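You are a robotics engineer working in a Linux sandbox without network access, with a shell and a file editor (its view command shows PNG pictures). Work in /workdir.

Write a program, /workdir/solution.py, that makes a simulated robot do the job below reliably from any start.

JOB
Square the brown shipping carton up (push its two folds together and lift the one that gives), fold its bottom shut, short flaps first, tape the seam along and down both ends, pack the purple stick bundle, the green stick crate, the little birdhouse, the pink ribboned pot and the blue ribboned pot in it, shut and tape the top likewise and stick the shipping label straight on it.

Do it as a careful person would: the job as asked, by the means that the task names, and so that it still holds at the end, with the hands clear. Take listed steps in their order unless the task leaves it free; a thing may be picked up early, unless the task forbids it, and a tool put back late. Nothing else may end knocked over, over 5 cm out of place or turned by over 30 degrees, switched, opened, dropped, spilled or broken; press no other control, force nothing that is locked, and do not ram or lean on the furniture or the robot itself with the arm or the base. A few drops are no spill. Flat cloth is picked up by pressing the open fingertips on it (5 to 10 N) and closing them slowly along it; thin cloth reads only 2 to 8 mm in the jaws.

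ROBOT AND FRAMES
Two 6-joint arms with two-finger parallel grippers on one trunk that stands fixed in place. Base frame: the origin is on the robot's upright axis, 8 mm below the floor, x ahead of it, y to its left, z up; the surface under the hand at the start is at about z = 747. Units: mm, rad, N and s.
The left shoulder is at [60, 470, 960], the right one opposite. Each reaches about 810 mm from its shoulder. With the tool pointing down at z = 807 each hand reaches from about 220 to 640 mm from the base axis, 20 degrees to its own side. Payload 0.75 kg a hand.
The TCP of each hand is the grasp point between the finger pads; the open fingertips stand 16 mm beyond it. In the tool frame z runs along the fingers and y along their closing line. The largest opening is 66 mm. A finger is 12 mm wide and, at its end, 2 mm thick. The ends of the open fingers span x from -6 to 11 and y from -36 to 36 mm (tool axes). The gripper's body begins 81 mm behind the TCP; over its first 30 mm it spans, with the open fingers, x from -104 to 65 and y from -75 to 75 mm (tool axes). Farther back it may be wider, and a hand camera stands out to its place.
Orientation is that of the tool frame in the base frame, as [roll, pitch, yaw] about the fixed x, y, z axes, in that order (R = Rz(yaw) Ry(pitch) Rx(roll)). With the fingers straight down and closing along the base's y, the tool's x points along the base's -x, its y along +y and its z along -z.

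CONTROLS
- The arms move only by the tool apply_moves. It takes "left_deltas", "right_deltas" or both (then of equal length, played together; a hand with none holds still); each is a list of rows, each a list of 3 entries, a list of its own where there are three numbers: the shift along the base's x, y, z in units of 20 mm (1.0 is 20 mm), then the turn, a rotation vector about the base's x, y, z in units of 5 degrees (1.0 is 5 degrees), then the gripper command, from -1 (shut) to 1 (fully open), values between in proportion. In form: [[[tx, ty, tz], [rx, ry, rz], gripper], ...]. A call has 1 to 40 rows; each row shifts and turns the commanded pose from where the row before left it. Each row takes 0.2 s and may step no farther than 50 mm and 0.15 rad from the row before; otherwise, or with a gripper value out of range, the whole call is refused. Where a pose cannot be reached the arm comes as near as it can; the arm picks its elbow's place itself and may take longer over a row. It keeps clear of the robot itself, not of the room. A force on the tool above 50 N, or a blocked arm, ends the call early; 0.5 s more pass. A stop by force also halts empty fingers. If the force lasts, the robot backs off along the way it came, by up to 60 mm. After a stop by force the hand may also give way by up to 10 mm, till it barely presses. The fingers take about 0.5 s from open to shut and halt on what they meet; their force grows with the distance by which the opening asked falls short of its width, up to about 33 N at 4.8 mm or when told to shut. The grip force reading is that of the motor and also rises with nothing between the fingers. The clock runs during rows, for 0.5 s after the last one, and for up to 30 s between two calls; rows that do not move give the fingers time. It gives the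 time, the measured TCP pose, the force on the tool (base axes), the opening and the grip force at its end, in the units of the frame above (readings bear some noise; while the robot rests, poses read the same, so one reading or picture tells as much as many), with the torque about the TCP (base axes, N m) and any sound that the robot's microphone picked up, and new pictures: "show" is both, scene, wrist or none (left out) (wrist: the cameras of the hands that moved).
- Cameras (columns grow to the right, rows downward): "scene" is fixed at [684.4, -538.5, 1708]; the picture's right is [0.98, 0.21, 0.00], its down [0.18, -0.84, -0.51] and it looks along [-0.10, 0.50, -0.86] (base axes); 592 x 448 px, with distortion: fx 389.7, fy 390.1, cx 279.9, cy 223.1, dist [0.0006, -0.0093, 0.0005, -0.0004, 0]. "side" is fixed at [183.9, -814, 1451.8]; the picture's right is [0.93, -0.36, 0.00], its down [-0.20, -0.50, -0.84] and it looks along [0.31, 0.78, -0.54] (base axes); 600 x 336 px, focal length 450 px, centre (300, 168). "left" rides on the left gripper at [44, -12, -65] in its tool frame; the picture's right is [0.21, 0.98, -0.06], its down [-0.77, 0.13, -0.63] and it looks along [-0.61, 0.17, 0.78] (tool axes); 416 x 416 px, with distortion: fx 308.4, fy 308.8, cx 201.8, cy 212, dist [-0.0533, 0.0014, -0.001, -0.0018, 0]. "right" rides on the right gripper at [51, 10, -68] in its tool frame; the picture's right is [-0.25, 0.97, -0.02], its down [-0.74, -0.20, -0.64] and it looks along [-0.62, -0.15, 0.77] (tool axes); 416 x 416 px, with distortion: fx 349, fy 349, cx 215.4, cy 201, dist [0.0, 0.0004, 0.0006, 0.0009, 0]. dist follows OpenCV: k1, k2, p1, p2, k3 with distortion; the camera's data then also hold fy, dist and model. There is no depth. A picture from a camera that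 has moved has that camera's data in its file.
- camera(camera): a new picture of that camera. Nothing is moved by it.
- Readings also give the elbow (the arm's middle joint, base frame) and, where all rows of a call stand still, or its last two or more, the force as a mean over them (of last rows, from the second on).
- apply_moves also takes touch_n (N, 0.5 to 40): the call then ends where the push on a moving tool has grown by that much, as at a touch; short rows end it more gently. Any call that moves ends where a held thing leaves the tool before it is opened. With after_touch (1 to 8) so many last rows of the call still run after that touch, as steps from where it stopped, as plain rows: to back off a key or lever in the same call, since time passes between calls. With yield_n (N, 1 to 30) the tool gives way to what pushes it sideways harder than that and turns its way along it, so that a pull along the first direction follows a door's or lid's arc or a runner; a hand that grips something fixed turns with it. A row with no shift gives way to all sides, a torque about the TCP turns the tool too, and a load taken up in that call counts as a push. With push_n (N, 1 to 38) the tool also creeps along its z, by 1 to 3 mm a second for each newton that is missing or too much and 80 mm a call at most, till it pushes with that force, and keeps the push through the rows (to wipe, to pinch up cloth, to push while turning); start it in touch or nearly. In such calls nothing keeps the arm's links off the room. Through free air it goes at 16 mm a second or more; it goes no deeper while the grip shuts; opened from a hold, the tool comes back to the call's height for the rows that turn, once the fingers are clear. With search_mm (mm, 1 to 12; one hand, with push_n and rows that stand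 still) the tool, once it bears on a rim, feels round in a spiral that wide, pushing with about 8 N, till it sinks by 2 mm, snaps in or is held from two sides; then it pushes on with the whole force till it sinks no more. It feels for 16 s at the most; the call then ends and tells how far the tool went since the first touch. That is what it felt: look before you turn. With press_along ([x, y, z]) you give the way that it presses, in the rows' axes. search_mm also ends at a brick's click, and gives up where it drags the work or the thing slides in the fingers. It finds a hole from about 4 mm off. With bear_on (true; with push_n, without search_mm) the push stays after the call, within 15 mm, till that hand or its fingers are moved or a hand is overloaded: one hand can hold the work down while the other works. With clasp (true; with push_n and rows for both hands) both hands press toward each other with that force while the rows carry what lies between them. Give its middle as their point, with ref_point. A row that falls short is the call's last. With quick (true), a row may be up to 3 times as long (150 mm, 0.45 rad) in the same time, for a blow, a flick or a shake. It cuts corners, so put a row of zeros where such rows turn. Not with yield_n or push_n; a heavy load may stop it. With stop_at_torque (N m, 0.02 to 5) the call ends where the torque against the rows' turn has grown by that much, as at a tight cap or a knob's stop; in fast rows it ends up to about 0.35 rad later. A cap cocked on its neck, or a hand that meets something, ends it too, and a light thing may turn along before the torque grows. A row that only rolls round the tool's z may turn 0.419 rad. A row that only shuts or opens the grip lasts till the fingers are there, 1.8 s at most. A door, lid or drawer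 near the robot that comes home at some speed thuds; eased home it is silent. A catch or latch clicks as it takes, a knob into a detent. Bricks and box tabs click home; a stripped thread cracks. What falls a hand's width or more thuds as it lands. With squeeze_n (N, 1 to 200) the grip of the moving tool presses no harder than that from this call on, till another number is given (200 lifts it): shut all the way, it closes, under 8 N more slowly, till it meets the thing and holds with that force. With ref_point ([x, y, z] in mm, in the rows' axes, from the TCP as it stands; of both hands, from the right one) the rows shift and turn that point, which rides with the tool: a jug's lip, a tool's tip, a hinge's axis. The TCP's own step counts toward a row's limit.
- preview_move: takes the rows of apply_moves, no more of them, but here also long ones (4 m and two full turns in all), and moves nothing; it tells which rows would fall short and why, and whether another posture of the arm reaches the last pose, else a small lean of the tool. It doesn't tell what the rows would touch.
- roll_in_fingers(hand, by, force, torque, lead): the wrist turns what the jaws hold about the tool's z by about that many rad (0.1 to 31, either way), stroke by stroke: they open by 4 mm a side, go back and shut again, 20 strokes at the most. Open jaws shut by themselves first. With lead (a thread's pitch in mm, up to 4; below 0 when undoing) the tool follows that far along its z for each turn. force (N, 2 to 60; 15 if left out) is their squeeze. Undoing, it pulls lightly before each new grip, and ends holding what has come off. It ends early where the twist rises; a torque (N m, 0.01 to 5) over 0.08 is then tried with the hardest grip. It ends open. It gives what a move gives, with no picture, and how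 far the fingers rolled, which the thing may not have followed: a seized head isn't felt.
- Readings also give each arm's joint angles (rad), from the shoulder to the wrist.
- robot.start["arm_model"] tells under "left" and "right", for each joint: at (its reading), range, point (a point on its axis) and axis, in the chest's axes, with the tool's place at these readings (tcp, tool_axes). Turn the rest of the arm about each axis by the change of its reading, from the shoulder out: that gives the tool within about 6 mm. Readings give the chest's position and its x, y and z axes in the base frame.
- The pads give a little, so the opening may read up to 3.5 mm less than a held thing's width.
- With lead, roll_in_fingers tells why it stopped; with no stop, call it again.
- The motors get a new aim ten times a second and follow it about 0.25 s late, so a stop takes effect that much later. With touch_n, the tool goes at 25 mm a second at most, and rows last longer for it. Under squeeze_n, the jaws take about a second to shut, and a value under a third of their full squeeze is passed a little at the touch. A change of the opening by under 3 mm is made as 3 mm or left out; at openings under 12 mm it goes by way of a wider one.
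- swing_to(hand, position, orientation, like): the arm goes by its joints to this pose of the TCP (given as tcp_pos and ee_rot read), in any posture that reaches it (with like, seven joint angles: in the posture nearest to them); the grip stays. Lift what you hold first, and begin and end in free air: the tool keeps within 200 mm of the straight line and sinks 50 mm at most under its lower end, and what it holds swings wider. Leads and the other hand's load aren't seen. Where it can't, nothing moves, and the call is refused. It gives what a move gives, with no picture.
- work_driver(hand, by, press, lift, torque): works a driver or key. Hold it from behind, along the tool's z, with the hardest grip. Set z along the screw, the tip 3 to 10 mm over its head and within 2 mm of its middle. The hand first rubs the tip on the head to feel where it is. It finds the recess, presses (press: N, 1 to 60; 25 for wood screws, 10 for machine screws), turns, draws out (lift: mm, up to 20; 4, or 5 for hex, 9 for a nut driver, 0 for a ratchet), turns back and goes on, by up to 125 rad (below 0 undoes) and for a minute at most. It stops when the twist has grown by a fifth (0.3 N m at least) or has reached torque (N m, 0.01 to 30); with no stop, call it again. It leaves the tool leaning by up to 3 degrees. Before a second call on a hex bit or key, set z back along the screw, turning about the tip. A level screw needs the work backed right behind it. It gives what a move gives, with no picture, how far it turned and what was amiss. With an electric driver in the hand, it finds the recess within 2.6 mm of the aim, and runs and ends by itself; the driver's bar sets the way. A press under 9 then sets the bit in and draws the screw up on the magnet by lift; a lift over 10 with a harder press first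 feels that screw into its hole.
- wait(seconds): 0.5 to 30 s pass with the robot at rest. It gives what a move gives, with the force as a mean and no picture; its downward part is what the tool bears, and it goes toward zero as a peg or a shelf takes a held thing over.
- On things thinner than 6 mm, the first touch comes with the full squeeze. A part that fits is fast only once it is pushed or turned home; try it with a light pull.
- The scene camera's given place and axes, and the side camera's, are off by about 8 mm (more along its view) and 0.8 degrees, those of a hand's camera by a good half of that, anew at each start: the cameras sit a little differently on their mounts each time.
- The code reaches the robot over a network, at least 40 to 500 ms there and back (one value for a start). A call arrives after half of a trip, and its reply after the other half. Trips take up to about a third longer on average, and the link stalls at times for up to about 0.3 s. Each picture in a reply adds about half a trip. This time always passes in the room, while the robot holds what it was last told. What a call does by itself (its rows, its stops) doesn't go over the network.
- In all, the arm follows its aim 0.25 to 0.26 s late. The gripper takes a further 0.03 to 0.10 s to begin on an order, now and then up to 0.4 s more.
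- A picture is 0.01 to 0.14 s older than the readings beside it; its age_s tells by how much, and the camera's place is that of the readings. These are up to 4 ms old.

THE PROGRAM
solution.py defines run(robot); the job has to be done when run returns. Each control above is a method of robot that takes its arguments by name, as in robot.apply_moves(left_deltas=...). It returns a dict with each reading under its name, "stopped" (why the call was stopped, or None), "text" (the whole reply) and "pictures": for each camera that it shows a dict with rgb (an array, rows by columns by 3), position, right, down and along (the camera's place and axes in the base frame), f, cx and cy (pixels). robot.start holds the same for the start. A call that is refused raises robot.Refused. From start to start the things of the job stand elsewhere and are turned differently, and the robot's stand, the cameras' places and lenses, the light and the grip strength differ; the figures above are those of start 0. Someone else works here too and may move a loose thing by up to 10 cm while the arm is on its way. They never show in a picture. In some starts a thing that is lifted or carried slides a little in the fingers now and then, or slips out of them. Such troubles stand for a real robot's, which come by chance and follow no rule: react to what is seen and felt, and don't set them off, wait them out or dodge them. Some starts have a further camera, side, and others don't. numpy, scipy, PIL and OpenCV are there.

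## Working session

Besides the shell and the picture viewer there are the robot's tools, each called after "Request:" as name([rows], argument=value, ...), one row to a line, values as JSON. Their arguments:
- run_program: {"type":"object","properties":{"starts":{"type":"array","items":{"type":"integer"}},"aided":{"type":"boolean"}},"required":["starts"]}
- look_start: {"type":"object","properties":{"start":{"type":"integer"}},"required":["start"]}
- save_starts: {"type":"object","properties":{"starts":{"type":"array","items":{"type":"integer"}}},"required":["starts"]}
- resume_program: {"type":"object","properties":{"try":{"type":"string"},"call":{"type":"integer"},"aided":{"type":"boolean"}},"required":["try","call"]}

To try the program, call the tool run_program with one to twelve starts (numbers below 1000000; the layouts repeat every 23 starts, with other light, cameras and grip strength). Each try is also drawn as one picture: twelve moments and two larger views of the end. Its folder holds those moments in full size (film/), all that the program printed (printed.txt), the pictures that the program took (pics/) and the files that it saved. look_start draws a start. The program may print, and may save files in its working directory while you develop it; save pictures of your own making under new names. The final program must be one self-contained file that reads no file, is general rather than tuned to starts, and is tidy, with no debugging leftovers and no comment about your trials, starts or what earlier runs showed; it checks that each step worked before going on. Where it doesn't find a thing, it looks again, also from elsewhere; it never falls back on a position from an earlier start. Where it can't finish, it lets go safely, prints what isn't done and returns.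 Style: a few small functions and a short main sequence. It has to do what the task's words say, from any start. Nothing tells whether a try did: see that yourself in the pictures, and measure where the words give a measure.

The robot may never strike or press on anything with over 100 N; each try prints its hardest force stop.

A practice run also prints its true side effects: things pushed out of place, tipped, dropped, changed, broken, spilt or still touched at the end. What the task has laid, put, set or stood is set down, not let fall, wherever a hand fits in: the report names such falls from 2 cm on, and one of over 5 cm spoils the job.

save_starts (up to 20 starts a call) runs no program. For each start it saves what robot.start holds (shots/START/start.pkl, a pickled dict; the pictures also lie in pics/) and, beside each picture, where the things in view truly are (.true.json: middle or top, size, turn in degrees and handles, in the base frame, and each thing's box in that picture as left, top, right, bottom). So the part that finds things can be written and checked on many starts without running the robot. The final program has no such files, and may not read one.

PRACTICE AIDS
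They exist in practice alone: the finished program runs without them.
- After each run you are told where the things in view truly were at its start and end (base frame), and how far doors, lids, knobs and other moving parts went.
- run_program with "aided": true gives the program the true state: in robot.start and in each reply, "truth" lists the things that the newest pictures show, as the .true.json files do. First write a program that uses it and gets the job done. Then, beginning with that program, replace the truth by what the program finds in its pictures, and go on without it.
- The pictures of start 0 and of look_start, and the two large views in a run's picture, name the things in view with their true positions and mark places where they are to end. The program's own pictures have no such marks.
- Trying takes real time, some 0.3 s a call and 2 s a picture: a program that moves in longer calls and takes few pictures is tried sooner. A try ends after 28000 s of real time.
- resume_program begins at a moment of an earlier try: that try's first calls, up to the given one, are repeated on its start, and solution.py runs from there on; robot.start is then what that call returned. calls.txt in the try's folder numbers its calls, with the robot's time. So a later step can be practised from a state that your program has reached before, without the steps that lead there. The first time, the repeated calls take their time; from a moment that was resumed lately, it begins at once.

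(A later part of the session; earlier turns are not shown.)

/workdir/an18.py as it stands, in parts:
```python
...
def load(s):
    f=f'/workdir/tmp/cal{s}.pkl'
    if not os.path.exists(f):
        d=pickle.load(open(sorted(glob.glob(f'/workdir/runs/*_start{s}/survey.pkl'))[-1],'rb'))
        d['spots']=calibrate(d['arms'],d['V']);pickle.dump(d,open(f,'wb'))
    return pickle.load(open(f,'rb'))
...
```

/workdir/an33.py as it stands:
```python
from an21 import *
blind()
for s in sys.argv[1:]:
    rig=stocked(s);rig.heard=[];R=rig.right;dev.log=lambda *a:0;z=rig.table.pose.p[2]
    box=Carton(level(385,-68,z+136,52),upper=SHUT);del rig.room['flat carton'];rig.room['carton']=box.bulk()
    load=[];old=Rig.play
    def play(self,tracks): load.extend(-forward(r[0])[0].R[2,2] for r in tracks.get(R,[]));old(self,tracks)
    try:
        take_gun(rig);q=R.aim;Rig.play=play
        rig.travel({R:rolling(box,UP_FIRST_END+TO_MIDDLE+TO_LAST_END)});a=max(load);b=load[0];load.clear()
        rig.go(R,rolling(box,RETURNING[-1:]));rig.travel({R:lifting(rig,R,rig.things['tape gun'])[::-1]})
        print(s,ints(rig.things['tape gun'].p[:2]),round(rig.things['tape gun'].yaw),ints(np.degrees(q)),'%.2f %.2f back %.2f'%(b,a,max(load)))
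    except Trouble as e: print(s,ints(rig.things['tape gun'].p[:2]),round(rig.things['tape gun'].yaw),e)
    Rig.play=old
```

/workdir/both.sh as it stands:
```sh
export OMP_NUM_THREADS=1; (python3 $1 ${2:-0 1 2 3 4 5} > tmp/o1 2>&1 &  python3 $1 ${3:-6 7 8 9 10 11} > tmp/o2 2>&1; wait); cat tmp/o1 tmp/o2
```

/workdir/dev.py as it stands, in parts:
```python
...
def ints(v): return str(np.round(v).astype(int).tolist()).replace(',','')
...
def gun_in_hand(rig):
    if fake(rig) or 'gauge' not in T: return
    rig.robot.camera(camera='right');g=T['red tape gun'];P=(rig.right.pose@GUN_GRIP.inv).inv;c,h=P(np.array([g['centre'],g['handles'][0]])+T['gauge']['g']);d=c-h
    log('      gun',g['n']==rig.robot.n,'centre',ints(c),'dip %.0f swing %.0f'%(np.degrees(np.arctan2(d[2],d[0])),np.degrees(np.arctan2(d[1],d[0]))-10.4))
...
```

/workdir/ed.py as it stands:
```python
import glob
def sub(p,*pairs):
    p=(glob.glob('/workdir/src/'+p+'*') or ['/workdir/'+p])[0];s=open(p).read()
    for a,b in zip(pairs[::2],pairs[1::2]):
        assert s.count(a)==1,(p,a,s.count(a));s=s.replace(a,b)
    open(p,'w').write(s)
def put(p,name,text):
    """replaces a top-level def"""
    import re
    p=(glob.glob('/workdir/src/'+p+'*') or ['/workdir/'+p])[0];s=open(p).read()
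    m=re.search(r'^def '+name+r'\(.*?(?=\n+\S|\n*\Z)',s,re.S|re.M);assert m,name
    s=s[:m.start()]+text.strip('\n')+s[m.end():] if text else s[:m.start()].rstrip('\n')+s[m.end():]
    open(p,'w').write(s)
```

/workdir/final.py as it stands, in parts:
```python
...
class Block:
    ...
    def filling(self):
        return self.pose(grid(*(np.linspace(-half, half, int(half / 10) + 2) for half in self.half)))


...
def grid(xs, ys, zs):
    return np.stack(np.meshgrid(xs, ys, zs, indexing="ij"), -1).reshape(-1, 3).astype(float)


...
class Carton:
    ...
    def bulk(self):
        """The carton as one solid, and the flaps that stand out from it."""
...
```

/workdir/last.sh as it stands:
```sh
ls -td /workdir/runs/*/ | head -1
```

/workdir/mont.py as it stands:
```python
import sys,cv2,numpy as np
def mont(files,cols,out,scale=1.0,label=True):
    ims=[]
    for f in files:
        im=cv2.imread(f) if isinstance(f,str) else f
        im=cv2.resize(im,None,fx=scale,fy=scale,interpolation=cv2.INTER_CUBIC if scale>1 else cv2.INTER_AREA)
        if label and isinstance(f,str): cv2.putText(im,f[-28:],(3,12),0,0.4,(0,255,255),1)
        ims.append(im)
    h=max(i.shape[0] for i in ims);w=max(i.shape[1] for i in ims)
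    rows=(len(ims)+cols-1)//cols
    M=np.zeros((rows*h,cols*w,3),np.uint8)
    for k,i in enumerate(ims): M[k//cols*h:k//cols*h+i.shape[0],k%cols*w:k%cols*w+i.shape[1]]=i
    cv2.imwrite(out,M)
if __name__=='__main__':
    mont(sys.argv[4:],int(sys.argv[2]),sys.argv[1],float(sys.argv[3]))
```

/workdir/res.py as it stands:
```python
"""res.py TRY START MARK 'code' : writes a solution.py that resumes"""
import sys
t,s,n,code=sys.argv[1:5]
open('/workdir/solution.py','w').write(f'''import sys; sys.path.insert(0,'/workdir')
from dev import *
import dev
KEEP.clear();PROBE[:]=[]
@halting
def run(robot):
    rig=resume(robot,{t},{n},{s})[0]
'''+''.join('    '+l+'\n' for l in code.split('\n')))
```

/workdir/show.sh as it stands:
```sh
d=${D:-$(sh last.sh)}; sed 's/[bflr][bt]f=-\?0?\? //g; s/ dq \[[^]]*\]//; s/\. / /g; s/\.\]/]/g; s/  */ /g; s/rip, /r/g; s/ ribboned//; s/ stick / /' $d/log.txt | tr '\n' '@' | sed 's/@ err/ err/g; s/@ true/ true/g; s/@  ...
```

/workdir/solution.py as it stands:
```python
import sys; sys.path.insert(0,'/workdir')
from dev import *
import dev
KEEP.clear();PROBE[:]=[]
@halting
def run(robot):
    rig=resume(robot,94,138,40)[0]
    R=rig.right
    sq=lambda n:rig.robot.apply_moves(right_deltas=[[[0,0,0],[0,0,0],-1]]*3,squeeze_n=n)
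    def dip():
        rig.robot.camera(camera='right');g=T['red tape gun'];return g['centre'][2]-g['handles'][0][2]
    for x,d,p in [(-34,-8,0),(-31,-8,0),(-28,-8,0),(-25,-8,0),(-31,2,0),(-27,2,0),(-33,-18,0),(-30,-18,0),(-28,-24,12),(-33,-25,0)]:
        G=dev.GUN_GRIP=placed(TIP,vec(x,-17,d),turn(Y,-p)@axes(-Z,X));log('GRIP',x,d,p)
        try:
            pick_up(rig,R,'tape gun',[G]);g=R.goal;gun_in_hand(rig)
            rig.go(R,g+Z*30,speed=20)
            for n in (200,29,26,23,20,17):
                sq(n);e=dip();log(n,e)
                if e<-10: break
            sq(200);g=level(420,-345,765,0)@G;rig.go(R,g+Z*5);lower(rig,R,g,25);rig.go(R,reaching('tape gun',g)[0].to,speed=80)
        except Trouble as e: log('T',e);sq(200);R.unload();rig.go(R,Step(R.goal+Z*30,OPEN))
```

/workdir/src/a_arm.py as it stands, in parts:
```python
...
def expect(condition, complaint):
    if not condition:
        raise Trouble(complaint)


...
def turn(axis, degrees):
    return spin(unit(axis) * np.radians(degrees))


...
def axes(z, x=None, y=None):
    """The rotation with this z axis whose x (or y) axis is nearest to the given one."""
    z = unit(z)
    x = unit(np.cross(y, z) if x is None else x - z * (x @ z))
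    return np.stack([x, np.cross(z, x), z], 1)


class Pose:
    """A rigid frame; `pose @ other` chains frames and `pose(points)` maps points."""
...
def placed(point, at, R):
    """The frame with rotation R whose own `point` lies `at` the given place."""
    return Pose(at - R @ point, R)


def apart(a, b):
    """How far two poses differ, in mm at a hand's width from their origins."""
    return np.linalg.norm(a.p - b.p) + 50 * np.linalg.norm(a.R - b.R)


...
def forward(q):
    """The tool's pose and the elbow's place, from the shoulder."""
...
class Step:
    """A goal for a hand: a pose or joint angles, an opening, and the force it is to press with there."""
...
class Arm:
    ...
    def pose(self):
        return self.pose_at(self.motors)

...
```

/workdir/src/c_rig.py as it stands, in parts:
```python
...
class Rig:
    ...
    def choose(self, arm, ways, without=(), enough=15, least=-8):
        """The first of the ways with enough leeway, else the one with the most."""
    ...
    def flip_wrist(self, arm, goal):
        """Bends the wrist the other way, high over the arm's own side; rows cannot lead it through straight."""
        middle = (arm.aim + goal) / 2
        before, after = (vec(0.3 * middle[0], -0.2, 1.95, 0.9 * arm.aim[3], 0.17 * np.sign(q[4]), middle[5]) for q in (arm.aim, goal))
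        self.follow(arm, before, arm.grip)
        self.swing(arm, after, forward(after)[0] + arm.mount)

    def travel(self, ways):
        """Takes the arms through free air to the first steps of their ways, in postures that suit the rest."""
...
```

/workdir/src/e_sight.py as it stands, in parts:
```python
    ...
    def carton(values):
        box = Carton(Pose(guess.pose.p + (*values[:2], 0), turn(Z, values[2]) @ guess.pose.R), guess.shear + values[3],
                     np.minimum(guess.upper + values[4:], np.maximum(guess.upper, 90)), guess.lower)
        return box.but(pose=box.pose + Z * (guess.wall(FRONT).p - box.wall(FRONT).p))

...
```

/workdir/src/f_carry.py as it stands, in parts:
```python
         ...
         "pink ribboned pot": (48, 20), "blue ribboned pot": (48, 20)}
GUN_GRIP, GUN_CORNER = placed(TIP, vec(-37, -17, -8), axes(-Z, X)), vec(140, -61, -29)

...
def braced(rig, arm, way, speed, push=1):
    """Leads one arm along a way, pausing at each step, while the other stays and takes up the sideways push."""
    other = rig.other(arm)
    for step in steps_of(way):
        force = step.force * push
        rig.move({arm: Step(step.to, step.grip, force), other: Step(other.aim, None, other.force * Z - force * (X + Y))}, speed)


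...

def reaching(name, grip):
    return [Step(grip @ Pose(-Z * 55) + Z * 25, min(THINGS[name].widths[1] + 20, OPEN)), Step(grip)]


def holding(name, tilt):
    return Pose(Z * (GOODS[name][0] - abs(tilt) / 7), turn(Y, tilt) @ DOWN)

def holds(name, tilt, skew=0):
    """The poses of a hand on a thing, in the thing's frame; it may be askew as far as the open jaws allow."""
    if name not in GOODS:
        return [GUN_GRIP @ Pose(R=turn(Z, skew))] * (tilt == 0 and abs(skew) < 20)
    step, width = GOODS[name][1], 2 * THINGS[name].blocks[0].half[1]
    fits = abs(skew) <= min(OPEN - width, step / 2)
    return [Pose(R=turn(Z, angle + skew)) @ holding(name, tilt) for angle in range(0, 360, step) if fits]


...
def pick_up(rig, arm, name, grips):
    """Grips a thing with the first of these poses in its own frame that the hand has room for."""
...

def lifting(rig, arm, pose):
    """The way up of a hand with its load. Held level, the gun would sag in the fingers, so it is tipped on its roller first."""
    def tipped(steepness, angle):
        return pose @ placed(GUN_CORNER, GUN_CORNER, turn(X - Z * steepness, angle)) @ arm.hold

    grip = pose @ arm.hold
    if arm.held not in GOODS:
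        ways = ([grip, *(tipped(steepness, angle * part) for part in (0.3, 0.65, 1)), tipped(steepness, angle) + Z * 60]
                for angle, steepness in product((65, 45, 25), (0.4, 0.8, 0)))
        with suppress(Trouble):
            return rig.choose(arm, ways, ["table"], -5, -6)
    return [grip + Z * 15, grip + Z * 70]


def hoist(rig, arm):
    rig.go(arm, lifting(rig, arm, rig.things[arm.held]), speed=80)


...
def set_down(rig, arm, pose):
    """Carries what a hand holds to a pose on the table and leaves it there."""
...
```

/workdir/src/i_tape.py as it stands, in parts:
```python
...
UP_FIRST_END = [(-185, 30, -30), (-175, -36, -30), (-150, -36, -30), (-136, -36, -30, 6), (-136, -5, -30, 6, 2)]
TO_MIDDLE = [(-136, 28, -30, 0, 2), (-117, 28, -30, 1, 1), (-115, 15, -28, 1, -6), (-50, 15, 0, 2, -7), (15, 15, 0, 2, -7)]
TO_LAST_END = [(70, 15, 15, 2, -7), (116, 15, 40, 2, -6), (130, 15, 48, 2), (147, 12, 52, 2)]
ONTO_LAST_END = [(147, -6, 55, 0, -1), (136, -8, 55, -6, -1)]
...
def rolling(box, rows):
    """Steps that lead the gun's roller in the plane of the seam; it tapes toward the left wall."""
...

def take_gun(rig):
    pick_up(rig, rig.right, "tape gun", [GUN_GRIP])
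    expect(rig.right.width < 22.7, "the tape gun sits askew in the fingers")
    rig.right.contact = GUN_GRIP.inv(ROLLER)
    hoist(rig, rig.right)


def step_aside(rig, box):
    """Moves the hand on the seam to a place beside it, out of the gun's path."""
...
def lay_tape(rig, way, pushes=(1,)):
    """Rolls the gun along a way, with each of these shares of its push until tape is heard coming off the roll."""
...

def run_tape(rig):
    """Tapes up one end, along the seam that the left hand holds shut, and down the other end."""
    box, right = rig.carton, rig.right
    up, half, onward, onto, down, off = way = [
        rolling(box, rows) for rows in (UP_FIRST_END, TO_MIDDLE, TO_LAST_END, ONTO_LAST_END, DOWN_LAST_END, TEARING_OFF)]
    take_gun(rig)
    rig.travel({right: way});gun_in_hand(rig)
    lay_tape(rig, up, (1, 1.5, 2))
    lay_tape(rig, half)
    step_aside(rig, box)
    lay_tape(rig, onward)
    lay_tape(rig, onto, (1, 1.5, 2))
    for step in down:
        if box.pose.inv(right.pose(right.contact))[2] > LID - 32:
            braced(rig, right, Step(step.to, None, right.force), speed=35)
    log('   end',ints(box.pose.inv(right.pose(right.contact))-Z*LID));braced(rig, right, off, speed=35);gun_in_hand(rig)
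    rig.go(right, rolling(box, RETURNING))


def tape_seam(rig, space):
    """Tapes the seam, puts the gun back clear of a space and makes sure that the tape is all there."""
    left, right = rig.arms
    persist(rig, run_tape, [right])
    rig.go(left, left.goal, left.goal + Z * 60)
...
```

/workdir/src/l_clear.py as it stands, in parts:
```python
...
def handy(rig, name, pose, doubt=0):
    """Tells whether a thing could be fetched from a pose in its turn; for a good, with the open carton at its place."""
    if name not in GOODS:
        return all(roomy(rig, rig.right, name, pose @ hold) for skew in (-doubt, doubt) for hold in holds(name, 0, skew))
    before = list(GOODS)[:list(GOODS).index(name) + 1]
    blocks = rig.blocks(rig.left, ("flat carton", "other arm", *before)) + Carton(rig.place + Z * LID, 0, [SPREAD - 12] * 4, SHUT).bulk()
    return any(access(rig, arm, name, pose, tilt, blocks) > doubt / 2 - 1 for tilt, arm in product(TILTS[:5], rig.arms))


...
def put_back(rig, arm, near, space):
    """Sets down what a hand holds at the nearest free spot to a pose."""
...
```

Request:
resume_program(try="098_start40", call=138, aided=true)

```text
start 40: the program ran to its end; ended at 444 s after 80 calls; force stops 1, the hardest at 50 N; side effects: pc gun is still touched; picture: runs/100_start40/film.png
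truly, at the start (base frame, mm): brown shipping carton middle [445.0, 88.0, 736.0], turned -83.0 degrees; purple stick bundle middle [526.0, 286.0, 747.0], turned 154.0 degrees; brown shipping carton inside top [400.0, 82.0, 823.0], turned -83.0 degrees; green stick crate middle [582.0, 342.0, 751.0], turned 142.0 degrees; little birdhouse middle [645.0, 234.0, 766.0], turned 29.0 degrees; pink ribboned pot middle [732.0, 263.0, 765.0], turned 120.0 degrees; blue ribboned pot middle [416.0, 310.0, 765.0], turned 159.0 degrees; shipping label middle [658.0, -364.0, 810.0], turned -120.0 degrees; brown shipping carton back bottom flap middle [372.0, -92.0, 746.0], turned to 0.0 degrees (shut 90.0, open 0.0); brown shipping carton back wall middle [465.0, -81.0, 746.0], turned to 178.0 degrees (shut 90.0, open 0.0); brown shipping carton front bottom flap middle [351.0, 76.0, 736.0], turned to 0.0 degrees (shut 90.0, open 0.0); brown shipping carton left bottom flap middle [351.0, 112.0, 743.0], turned to 0.0 degrees (shut 90.0, open 0.0); brown shipping carton left wall middle [440.0, 123.0, 743.0], turned to 2.0 degrees (shut 90.0, open 0.0); brown shipping carton back top flap middle [558.0, -70.0, 746.0], turned to 0.0 degrees (shut 90.0, open 0.0); brown shipping carton front top flap middle [538.0, 99.0, 736.0], turned to 0.0 degrees (shut 90.0, open 0.0); brown shipping carton left top flap middle [530.0, 133.0, 743.0], turned to 0.0 degrees (shut 90.0, open 0.0)
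truly, at the end (base frame, mm): brown shipping carton middle [445.0, 88.0, 736.0], turned -83.0 degrees; purple stick bundle middle [526.0, 286.0, 747.0], turned 154.0 degrees; brown shipping carton inside top [400.0, 82.0, 823.0], turned -83.0 degrees; green stick crate middle [582.0, 342.0, 751.0], turned 142.0 degrees; little birdhouse middle [645.0, 234.0, 766.0], turned 29.0 degrees; pink ribboned pot middle [732.0, 263.0, 765.0], turned 120.0 degrees; blue ribboned pot middle [416.0, 310.0, 765.0], turned 159.0 degrees; shipping label middle [658.0, -364.0, 810.0], turned -120.0 degrees; red tape gun middle [431.0, -341.0, 764.0], turned 0.0 degrees; teal satin reel middle [429.0, -553.0, 743.0], turned -94.0 degrees; brown shipping carton back bottom flap middle [372.0, -92.0, 746.0], turned to 0.0 degrees (shut 90.0, open 0.0); label feeder middle [680.0, -377.0, 772.0], turned -120.0 degrees; orange satin reel middle [429.0, -632.0, 743.0], turned -94.0 degrees; brown shipping carton back wall middle [465.0, -81.0, 746.0], turned to 178.0 degrees (shut 90.0, open 0.0); brown shipping carton back top flap middle [558.0, -70.0, 746.0], turned to 0.0 degrees (shut 90.0, open 0.0); stick tray middle [616.0, -670.0, 747.0], turned -94.0 degrees
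truly, parts that move: brown shipping carton back bottom flap turns from 90 (shut) to 0 (open) degrees: 0 at the start, 0 to 0 on the way, 0 at the end; brown shipping carton back wall turns from 90 (shut) to 0 (open) degrees: 178 at the start, 178 to 178 on the way, 178 at the end; brown shipping carton front bottom flap turns from 90 (shut) to 0 (open) degrees: 0 at the start, 0 to 0 on the way, 0 at the end; brown shipping carton left bottom flap turns from 90 (shut) to 0 (open) degrees: 0 at the start, 0 to 0 on the way, 0 at the end; brown shipping carton left wall turns from 90 (shut) to 0 (open) degrees: 2 at the start, 2 to 2 on the way, 2 at the end; brown shipping carton back top flap turns from 90 (shut) to 0 (open) degrees: 0 at the start, 0 to 0 on the way, 0 at the end; brown shipping carton front top flap turns from 90 (shut) to 0 (open) degrees: 0 at the start, 0 to 0 on the way, 0 at the end; brown shipping carton left top flap turns from 90 (shut) to 0 (open) degrees: 0 at the start, 0 to 0 on the way, 0 at the end
```

```bash
cd /workdir && sh show.sh | grep -v " saw" | tr '\n' ' ' | sed 's/GRIP/\nGRIP/g; s/gun True centre//g; s/grip tape gun right//g'
```

```text
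GRIP -34 -8 0 150  21.7   [0 1 -1] dip -0 swing -1 200 -15.0 
GRIP -31 -8 0 171  21.7   [-1 0 -1] dip -0 swing -1 200 -8.0 29 -8.0 26 -8.0 23 -16.0 
GRIP -28 -8 0 196  21.7   [2 0 2] dip 0 swing -1 200 -8.0 29 -8.0 26 -8.0 23 -17.0 
GRIP -25 -8 0 !! STOP call 218 stopped in row 1 (right hand): the force on the tool passed its limit at 50 N (the readings are from after the HALT Halt() [16, 15, 81, 81, 27, 31] 
```

```bash
cd /workdir && python3 - <<'E'
from ed import *
put('f_','reaching','''
def reaching(name, grip):
    """The way to a grip. The gun is best held close to its roll, so the fingers slant in toward that."""
    back = vec(18 * (name == "tape gun"), 0, 55)
    return [Step(grip @ Pose(-back) + Z * 25, min(THINGS[name].widths[1] + 20, OPEN)), Step(grip)]
''')
E
python3 res.py 94 40 138 "R=rig.right
sq=lambda n:rig.robot.apply_moves(right_deltas=[[[0,0,0],[0,0,0],-1]]*3,squeeze_n=n)
def dip():
    rig.robot.camera(camera='right');g=T['red tape gun'];return g['centre'][2]-g['handles'][0][2]
for x,d,p,k in [(-29,-8,0,0),(-29,-8,0,0),(-29,0,0,0),(-30,-12,0,0),(-32,-19,0,0),(-34,-25,0,0),(-27,-24,14,0),(-29,-8,0,4),(-29,-8,0,-4),(-27,5,0,0)]:
    G=dev.GUN_GRIP=placed(TIP,vec(x,-17,d),turn(Z,k)@turn(Y,-p)@axes(-Z,X));log('GRIP',x,d,p,k)
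    try:
        pick_up(rig,R,'tape gun',[G]);g=R.goal;gun_in_hand(rig)
        rig.go(R,g+Z*40,speed=20)
        for n in (200,29,26,23,20,17):
            sq(n);e=dip();log(n,e)
            if e<-17: break
        sq(200);g=level(420,-345,765,-5)@G;rig.go(R,g+Z*5);lower(rig,R,g,25);rig.go(R,reaching('tape gun',g)[0].to,speed=80)
    except (Trouble,Halt) as e: log('T',e);rig.note(sq(200));R.restart();R.unload();rig.go(R,Step(R.goal+Z*30,OPEN))"
```

```text
(no output)
```

Request:
resume_program(try="098_start40", call=138, aided=true)

```text
start 40: the program ran to its end; ended at 620 s after 210 calls; force stops 0; side effects: none; picture: runs/101_start40/film.png
truly, at the start (base frame, mm): brown shipping carton middle [445.0, 88.0, 736.0], turned -83.0 degrees; purple stick bundle middle [526.0, 286.0, 747.0], turned 154.0 degrees; brown shipping carton inside top [400.0, 82.0, 823.0], turned -83.0 degrees; green stick crate middle [582.0, 342.0, 751.0], turned 142.0 degrees; little birdhouse middle [645.0, 234.0, 766.0], turned 29.0 degrees; pink ribboned pot middle [732.0, 263.0, 765.0], turned 120.0 degrees; blue ribboned pot middle [416.0, 310.0, 765.0], turned 159.0 degrees; shipping label middle [658.0, -364.0, 810.0], turned -120.0 degrees; brown shipping carton back bottom flap middle [372.0, -92.0, 746.0], turned to 0.0 degrees (shut 90.0, open 0.0); brown shipping carton back wall middle [465.0, -81.0, 746.0], turned to 178.0 degrees (shut 90.0, open 0.0); brown shipping carton front bottom flap middle [351.0, 76.0, 736.0], turned to 0.0 degrees (shut 90.0, open 0.0); brown shipping carton left bottom flap middle [351.0, 112.0, 743.0], turned to 0.0 degrees (shut 90.0, open 0.0); brown shipping carton left wall middle [440.0,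 123.0, 743.0], turned to 2.0 degrees (shut 90.0, open 0.0); brown shipping carton back top flap middle [558.0, -70.0, 746.0], turned to 0.0 degrees (shut 90.0, open 0.0); brown shipping carton front top flap middle [538.0, 99.0, 736.0], turned to 0.0 degrees (shut 90.0, open 0.0); brown shipping carton left top flap middle [530.0, 133.0, 743.0], turned to 0.0 degrees (shut 90.0, open 0.0)
truly, at the end (base frame, mm): brown shipping carton middle [445.0, 88.0, 736.0], turned -83.0 degrees; purple stick bundle middle [526.0, 286.0, 747.0], turned 154.0 degrees; brown shipping carton inside top [400.0, 82.0, 823.0], turned -83.0 degrees; green stick crate middle [582.0, 342.0, 751.0], turned 142.0 degrees; little birdhouse middle [645.0, 234.0, 766.0], turned 29.0 degrees; pink ribboned pot middle [732.0, 263.0, 765.0], turned 120.0 degrees; blue ribboned pot middle [416.0, 310.0, 765.0], turned 159.0 degrees; shipping label middle [658.0, -364.0, 810.0], turned -120.0 degrees; red tape gun middle [416.0, -359.0, 764.0], turned -5.0 degrees; teal satin reel middle [429.0, -553.0, 743.0], turned -94.0 degrees; brown shipping carton right bottom flap middle [380.0, -127.0, 739.0], turned to -0.0 degrees (shut 90.0, open 0.0); brown shipping carton back bottom flap middle [372.0, -92.0, 746.0], turned to 0.0 degrees (shut 90.0, open 0.0); orange satin reel middle [429.0, -632.0, 743.0], turned -94.0 degrees; label feeder middle [680.0, -377.0, 772.0], turned -120.0 degrees; brown shipping carton back wall middle [465.0, -81.0, 746.0], turned to 178.0 degrees (shut 90.0, open 0.0); brown shipping carton back top flap middle [558.0, -70.0, 746.0], turned to 0.0 degrees (shut 90.0, open 0.0)
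truly, parts that move: brown shipping carton back bottom flap turns from 90 (shut) to 0 (open) degrees: 0 at the start, 0 to 0 on the way, 0 at the end; brown shipping carton back wall turns from 90 (shut) to 0 (open) degrees: 178 at the start, 178 to 178 on the way, 178 at the end; brown shipping carton front bottom flap turns from 90 (shut) to 0 (open) degrees: 0 at the start, 0 to 0 on the way, 0 at the end; brown shipping carton left bottom flap turns from 90 (shut) to 0 (open) degrees: 0 at the start, 0 to 0 on the way, 0 at the end; brown shipping carton left wall turns from 90 (shut) to 0 (open) degrees: 2 at the start, 2 to 2 on the way, 2 at the end; brown shipping carton back top flap turns from 90 (shut) to 0 (open) degrees: 0 at the start, 0 to 0 on the way, 0 at the end; brown shipping carton front top flap turns from 90 (shut) to 0 (open) degrees: 0 at the start, 0 to 0 on the way, 0 at the end; brown shipping carton left top flap turns from 90 (shut) to 0 (open) degrees: 0 at the start, 0 to 0 on the way, 0 at the end
```

```bash
cd /workdir && sh show.sh | grep -v " saw" | tr '\n' ' ' | sed 's/GRIP/\nGRIP/g; s/gun True centre//g; s/grip tape gun right//g'
```

```text
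GRIP -29 -8 0 0 145  21.7   [1 1 2] dip -0 swing -1 200 -8.0 29 -8.0 26 -8.0 23 -24.0 
GRIP -29 -8 0 0 169  21.7   [2 0 0] dip 0 swing -1 200 -20.0 
GRIP -29 0 0 0 188  21.7   [-1 0 1] dip -0 swing -1 200 -5.0 29 -5.0 26 -5.0 23 -24.0 
GRIP -30 -12 0 0 212  21.7   [0 0 1] dip -0 swing -1 200 -12.0 29 -13.0 26 -14.0 23 -22.0 
GRIP -32 -19 0 0 233  21.8   [-1 0 0] dip -1 swing -1 200 -22.0 
GRIP -34 -25 0 0 252  21.8   [-1 0 1] dip -0 swing -1 200 -6.0 29 -6.0 26 -6.0 23 -21.0 
GRIP -27 -24 14 0 275  21.8   [-1 1 1] dip 0 swing 0 200 -5.0 29 -5.0 26 -6.0 23 -21.0 
GRIP -29 -8 0 4 298  21.7   [0 2 0] dip -0 swing 2 200 -13.0 29 -13.0 26 -13.0 23 -23.0 
GRIP -29 -8 0 -4 326  21.7   [3 -1 0] dip -0 swing -3 200 -20.0 
GRIP -27 5 0 0 344  21.7   [0 0 2] dip -0 swing -1 !! STOP call 346 stopped in row 10 (right hand): the held thing left the tool; the commanded pose is now the measured one lost at [2 1 44] T the tape gun slipped from the fingers 
```

```bash
cd /workdir && python3 - <<'E'
from ed import *
put('f_','lifting','''
def lifting(rig, arm, pose):
    """The way up of a hand with its load. Held level, the gun would sag in the fingers, so it is tipped on its head first."""
    def tipped(pitch, roll):
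        gun = pose @ placed(arm.hold.p, arm.hold.p, turn(X - 0.6 * Z, roll) @ turn(Y, pitch)) @ arm.hold
        return gun + Z * (grip(arm.cargo)[:, 2].min() - gun(arm.cargo)[:, 2].min())

    grip = pose @ arm.hold
    if arm.held not in GOODS:
        ways = ([*(tipped(*part * angles) for part in (0, 0.3, 0.65, 1)), tipped(*angles) + Z * 60]
                for angles in grid((40, 33, 27, 21, 15), (30, -30, 0), (0,))[:, :2])
        with suppress(Trouble):
            return rig.choose(arm, ways, ["table"], -2, -3)
    return [grip + Z * 15, grip + Z * 70]
''')
sub('f_','GUN_GRIP, GUN_CORNER = placed(TIP, vec(-37, -17, -8), axes(-Z, X)), vec(140, -61, -29)','GUN_GRIP = placed(TIP, vec(-31, -17, -6), axes(-Z, X))')
sub('c_','''        middle = (arm.aim + goal) / 2
''','''        middle, roll = (arm.aim + goal) / 2, np.copysign(1.5, max(arm.aim, goal, key=lambda q: q[4])[3])
''','0.9 * arm.aim[3]','roll')
sub('an33.py','-forward(r[0])[0].R[2,2] for','-forward(r[0])[0].R[2,2]+.27*forward(r[0])[0].R[2,0] for')
E
sh both.sh an33.py "0 1 2 3 4 5 6 7 8 9 10 11" "12 13 14 15 16 17 18 19 20 21 22"
```

```text
0 [432 -357] 55 [33 20 99 -43 90 167] 0.47 0.52 back 0.52
1 [402 -386] 15 the right arm has no room for its work
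2 [436 -189] 89 the right arm has no room for its work
3 [439 -306] -13 [3 20 93 43 95 -162] 0.46 0.47 back 0.48
4 [426 -380] 7 the right arm has no room for its work
5 [439 -315] -30 [2 15 105 48 79 -158] 0.50 0.50 back 0.50
6 [389 -519] -18 [-11 5 130 1 46 -175] 1.00 1.01 back 1.01
7 [480 -296] -7 [6 28 84 38 92 -165] 0.57 0.58 back 0.58
8 [470 -362] -8 [10 28 82 9 96 -163] 0.77 0.83 back 0.83
9 [462 -440] -18 [11 31 84 -14 99 -156] 0.69 0.95 back 0.95
10 [466 -330] -21 [-1 22 92 46 93 -159] 0.44 0.45 back 0.45
11 [435 -253] 49 [27 21 103 -4 57 153] 0.98 0.99 back 0.99
12 [428 -463] 43 [-2 35 72 -6 123 139] 0.47 0.70 back 0.70
13 [454 -267] 4 [11 24 88 31 93 -168] 0.64 0.65 back 0.65
14 [382 -354] 6 [30 21 103 -19 91 -160] 0.66 0.92 back 0.92
15 [454 -237] 2 the right arm has no room for its work
16 [424 -357] 12 the right arm has no room for its work
17 [422 -336] 11 [30 23 97 -21 88 -163] 0.72 0.92 back 0.92
18 [366 -332] -49 [0 -5 132 56 66 -154] 0.49 0.49 back 0.49
19 [426 -344] 0 [14 22 92 8 92 -168] 0.77 0.84 back 0.84
20 [426 -252] 37 [28 18 106 0 56 169] 1.00 1.01 back 1.01
21 [422 -422] 53 [4 34 72 -3 121 136] 0.52 0.74 back 0.74
22 [421 -336] 17 the right arm cannot reach [ 397. -362.  784.]
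```

```bash
cd /workdir && python3 - <<'E'
from ed import *
sub('c_','''        middle, roll = (arm.aim + goal) / 2, np.copysign(1.5, max(arm.aim, goal, key=lambda q: q[4])[3])
        before, after = (vec(0.3 * middle[0], -0.2, 1.95, roll, 0.17 * np.sign(q[4]), middle[5]) for q in (arm.aim, goal))
''','''        bent = max(arm.aim, goal, key=lambda q: q[4])
        before, after = (vec(0.3 * bent[0], -0.2, 1.95, np.copysign(1.5, bent[3]), np.copysign(0.17, q[4]), 0.9 * bent[5])
                         for q in (arm.aim, goal))
''')
sub('f_','["table"], -2, -3)','["table"], -4, -6)','''        return [GUN_GRIP @ Pose(R=turn(Z, skew))] * (tilt == 0 and abs(skew) < 20)
''','''        return [GUN_GRIP, GUN_GRIP @ Pose(R=turn(Z, 180))] * (tilt == skew == 0)
''')
sub('l_','pose @ hold) for skew in (-doubt, doubt) for hold in holds(name, 0, skew))','pose @ GUN_GRIP @ Pose(R=turn(Z, skew))) for skew in (-doubt - 4, doubt + 4))',
'''        take_gun(rig)
        put_back(rig, rig.right, rig.gun_home, rig.carton.bulk()[0].filling())
''','''        pick_up(rig, rig.right, "tape gun", holds("tape gun", 0)[1:])
        hoist(rig, rig.right)
        set_down(rig, rig.right, rig.gun_home)
''')
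sub('i_','''TO_MIDDLE = [(-136, 28, -30, 0, 2), (-117, 28, -30, 1, 1), (-115, 15, -28, 1, -6), (-50, 15, 0, 2, -7), (15, 15, 0, 2, -7)]
''','''ONTO_LID = [(-136, 28, -30, 0, 2), (-113, 28, -30, 1, 1), (-111, 15, -28, 1, -6)]
TO_MIDDLE = [(-50, 15, 0, 2, -7), (15, 15, 0, 2, -7)]
''')
put('i_','run_tape','''
def run_tape(rig):
    """Tapes up one end, along the seam that the left hand holds shut, and down the other end."""
    def roller():
        return box.pose.inv(right.pose(right.contact)) - Z * LID

    box, right = rig.carton, rig.right
    take_gun(rig)
    rig.travel({right: rolling(box, UP_FIRST_END + TO_MIDDLE + TO_LAST_END + DOWN_LAST_END)});gun_in_hand(rig)
    lay_tape(rig, rolling(box, UP_FIRST_END), (1, 1.5, 2))
    pushed = box.but(pose=box.pose @ Pose(Y * max(roller()[1] - UP_FIRST_END[-1][0], 0)))
    lay_tape(rig, rolling(pushed, ONTO_LID) + rolling(box, TO_MIDDLE))
    expect(apart(right.pose, right.goal) < 22, "the tape gun catches on the carton")
    step_aside(rig, box)
    lay_tape(rig, rolling(box, TO_LAST_END))
    lay_tape(rig, rolling(box, ONTO_LAST_END), (1, 1.5, 2))
    for step in rolling(box, DOWN_LAST_END):
        if roller()[2] > -32:
            braced(rig, right, Step(step.to, None, right.force), speed=35)
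    log('   end',ints(roller()))
    braced(rig, right, rolling(box, TEARING_OFF), speed=35);gun_in_hand(rig)
    rig.go(right, rolling(box, RETURNING))
''')
sub('i_','''    lay_tape(rig, rolling(pushed, ONTO_LID) + rolling(box, TO_MIDDLE))
    expect(apart(right.pose, right.goal) < 22, "the tape gun catches on the carton")
''','''    braced(rig, right, rolling(pushed, ONTO_LID), speed=35)
    for step in rolling(box, TO_MIDDLE):
        lay_tape(rig, step)
''')
E
for s in 35 38 41 39 43; do echo "-- $s"; D=runs/094_start$s sh show.sh | sed -n '/mark .* 7 /,$p' | grep "label\|STOP" | cut -c1-100 | head -7; done; ls runs/094_start35/pics | grep png | sort -n | awk -F_ '$1>1125 && $1<1142' | tr '\n' ' ';  ls runs/094_start41/pics | grep png | sort -n | awk -F_ '$1>955 && $1<970' | tr '\n' ' '; ls runs/094_start38/pics | grep png | sort -n | tail -12 | tr '\n' ' '
```

```text
-- 35
1071 saw label [661 -422 811] 4 0.98 err [-3 1]
!! STOP call 1073 stopped in row 7 (right hand): the force on the tool passed its limit at 50 N (the
TROUBLE stopped in row 7 (right hand): the force on the tool passed its limit at 50 N (the readings 
1108 saw label [664 -422 811] 4 0.97 err [-2 1]
1113 grip label right 4.6
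TROUBLE the fingers did not shut on the label as they should ['stick_label29', 'pick_up84', 'expect2
1150 saw label [666 -421 811] 4 0.97 err [-1 1]
-- 38
937 saw label [679 -222 817] 6 0.97 err [0 -1]
!! STOP call 940 stopped in row 7 (right hand): the force on the tool passed its limit at 50 N (the 
TROUBLE stopped in row 7 (right hand): the force on the tool passed its limit at 50 N (the readings 
973 saw label [683 -219 817] 6 0.96 err [1 1]
980 grip label right 0.0
 label in hand [[ 0 -1 1 1 1 0 -1 0]]
1012 saw+ label [218 27 847] 97 0.88 err [-465 247]
-- 41
902 saw label [584 -334 814] -20 0.98 err [0 2]
!! STOP call 907 stopped in row 1 (right hand): the force on the tool passed its limit at 51 N (the 
TROUBLE stopped in row 1 (right hand): the force on the tool passed its limit at 51 N (the readings 
945 saw label [584 -334 814] -20 0.98 err [-1 3]
!! STOP call 948 stopped in row 1 (right hand): the force on the tool passed its limit at 50 N (the 
TROUBLE stopped in row 1 (right hand): the force on the tool passed its limit at 50 N (the readings 
978 saw label [584 -334 814] -20 0.98 err [-1 3]
-- 39
1117 saw label [719 -361 818] 7 0.99 err [-3 5]
1124 grip label right 0.4
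 label in hand [[ 0 0 0 0 -0.8 0 -1 0 ]]
1154 saw+ label [220 35 847] 66 0.84 err [-140 82]
== mark 1154 8 sticking the label on 113s clock 2547
-- 43
954 saw label [662 -256 823] 6 0.99 err [-4 -1]
963 grip label right 0.0
 label in hand [[ 0 0 0 0 -1 0 1 0]]
989 saw+ label [369 -53 852] 132 0.97 err [1 0]
== mark 989 8 sticking the label on 100s clock 2304
1136_right.png 1139_scene.png 963_right.png 969_scene.png 985_left.png 990_right.png 993_right.png 1001_right.png 1005_scene.png 1018_left.png 1021_left.png 1025_right.png 1028_right.png 1037_right.png 1051_right.png 1077_right.png Traceback (most recent call last):
  File "<stdin>", line 11, in <module>
  File "/workdir/ed.py", line 5, in sub
    assert s.count(a)==1,(p,a,s.count(a));s=s.replace(a,b)
           ^^^^^^^^^^^^^
AssertionError: ('/workdir/src/l_clear.py', '        take_gun(rig)\n        put_back(rig, rig.right, rig.gun_home, rig.carton.bulk()[0].filling())\n', 0)
```

```bash
cd /workdir && python3 - <<'E'
from ed import *
sub('l_','pose @ hold) for skew in (-doubt, doubt) for hold in holds(name, 0, skew))','pose @ GUN_GRIP @ Pose(R=turn(Z, skew))) for skew in (-doubt - 4, doubt + 4))')
sub('m_','''        take_gun(rig)
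        put_back(rig, rig.right, rig.gun_home, rig.carton.bulk()[0].filling())
''','''        pick_up(rig, rig.right, "tape gun", holds("tape gun", 0)[1:])
        hoist(rig, rig.right)
        set_down(rig, rig.right, rig.gun_home)
''')
sub('i_','''TO_MIDDLE = [(-136, 28, -30, 0, 2), (-117, 28, -30, 1, 1), (-115, 15, -28, 1, -6), (-50, 15, 0, 2, -7), (15, 15, 0, 2, -7)]
''','''ONTO_LID = [(-136, 28, -30, 0, 2), (-113, 28, -30, 1, 1), (-111, 15, -28, 1, -6)]
TO_MIDDLE = [(-50, 15, 0, 2, -7), (15, 15, 0, 2, -7)]
''')
put('i_','run_tape','''
def run_tape(rig):
    """Tapes up one end, along the seam that the left hand holds shut, and down the other end."""
    def roller():
        return box.pose.inv(right.pose(right.contact)) - Z * LID

    box, right = rig.carton, rig.right
    take_gun(rig)
    rig.travel({right: rolling(box, UP_FIRST_END + TO_MIDDLE + TO_LAST_END + DOWN_LAST_END)});gun_in_hand(rig)
    lay_tape(rig, rolling(box, UP_FIRST_END), (1, 1.5, 2))
    pushed = box.but(pose=box.pose @ Pose(Y * max(roller()[1] - UP_FIRST_END[-1][0], 0)))
    braced(rig, right, rolling(pushed, ONTO_LID), speed=35)
    for step in rolling(box, TO_MIDDLE):
        lay_tape(rig, step)
    step_aside(rig, box)
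    lay_tape(rig, rolling(box, TO_LAST_END))
    lay_tape(rig, rolling(box, ONTO_LAST_END), (1, 1.5, 2))
    for step in rolling(box, DOWN_LAST_END):
        if roller()[2] > -32:
            braced(rig, right, Step(step.to, None, right.force), speed=35)
    log('   end',ints(roller()))
    braced(rig, right, rolling(box, TEARING_OFF), speed=35);gun_in_hand(rig)
    rig.go(right, rolling(box, RETURNING))
''')
E
R=runs/094_start; python3 mont.py tmp/m.png 4 1 ${R}35/pics/1136_right.png ${R}35/pics/1139_scene.png ${R}41/pics/963_right.png ${R}41/pics/969_scene.png ${R}38/pics/1001_right.png ${R}38/pics/1005_scene.png ${R}38/pics/1051_right.png ${R}38/pics/1077_right.png
```

```text
(no output)
```

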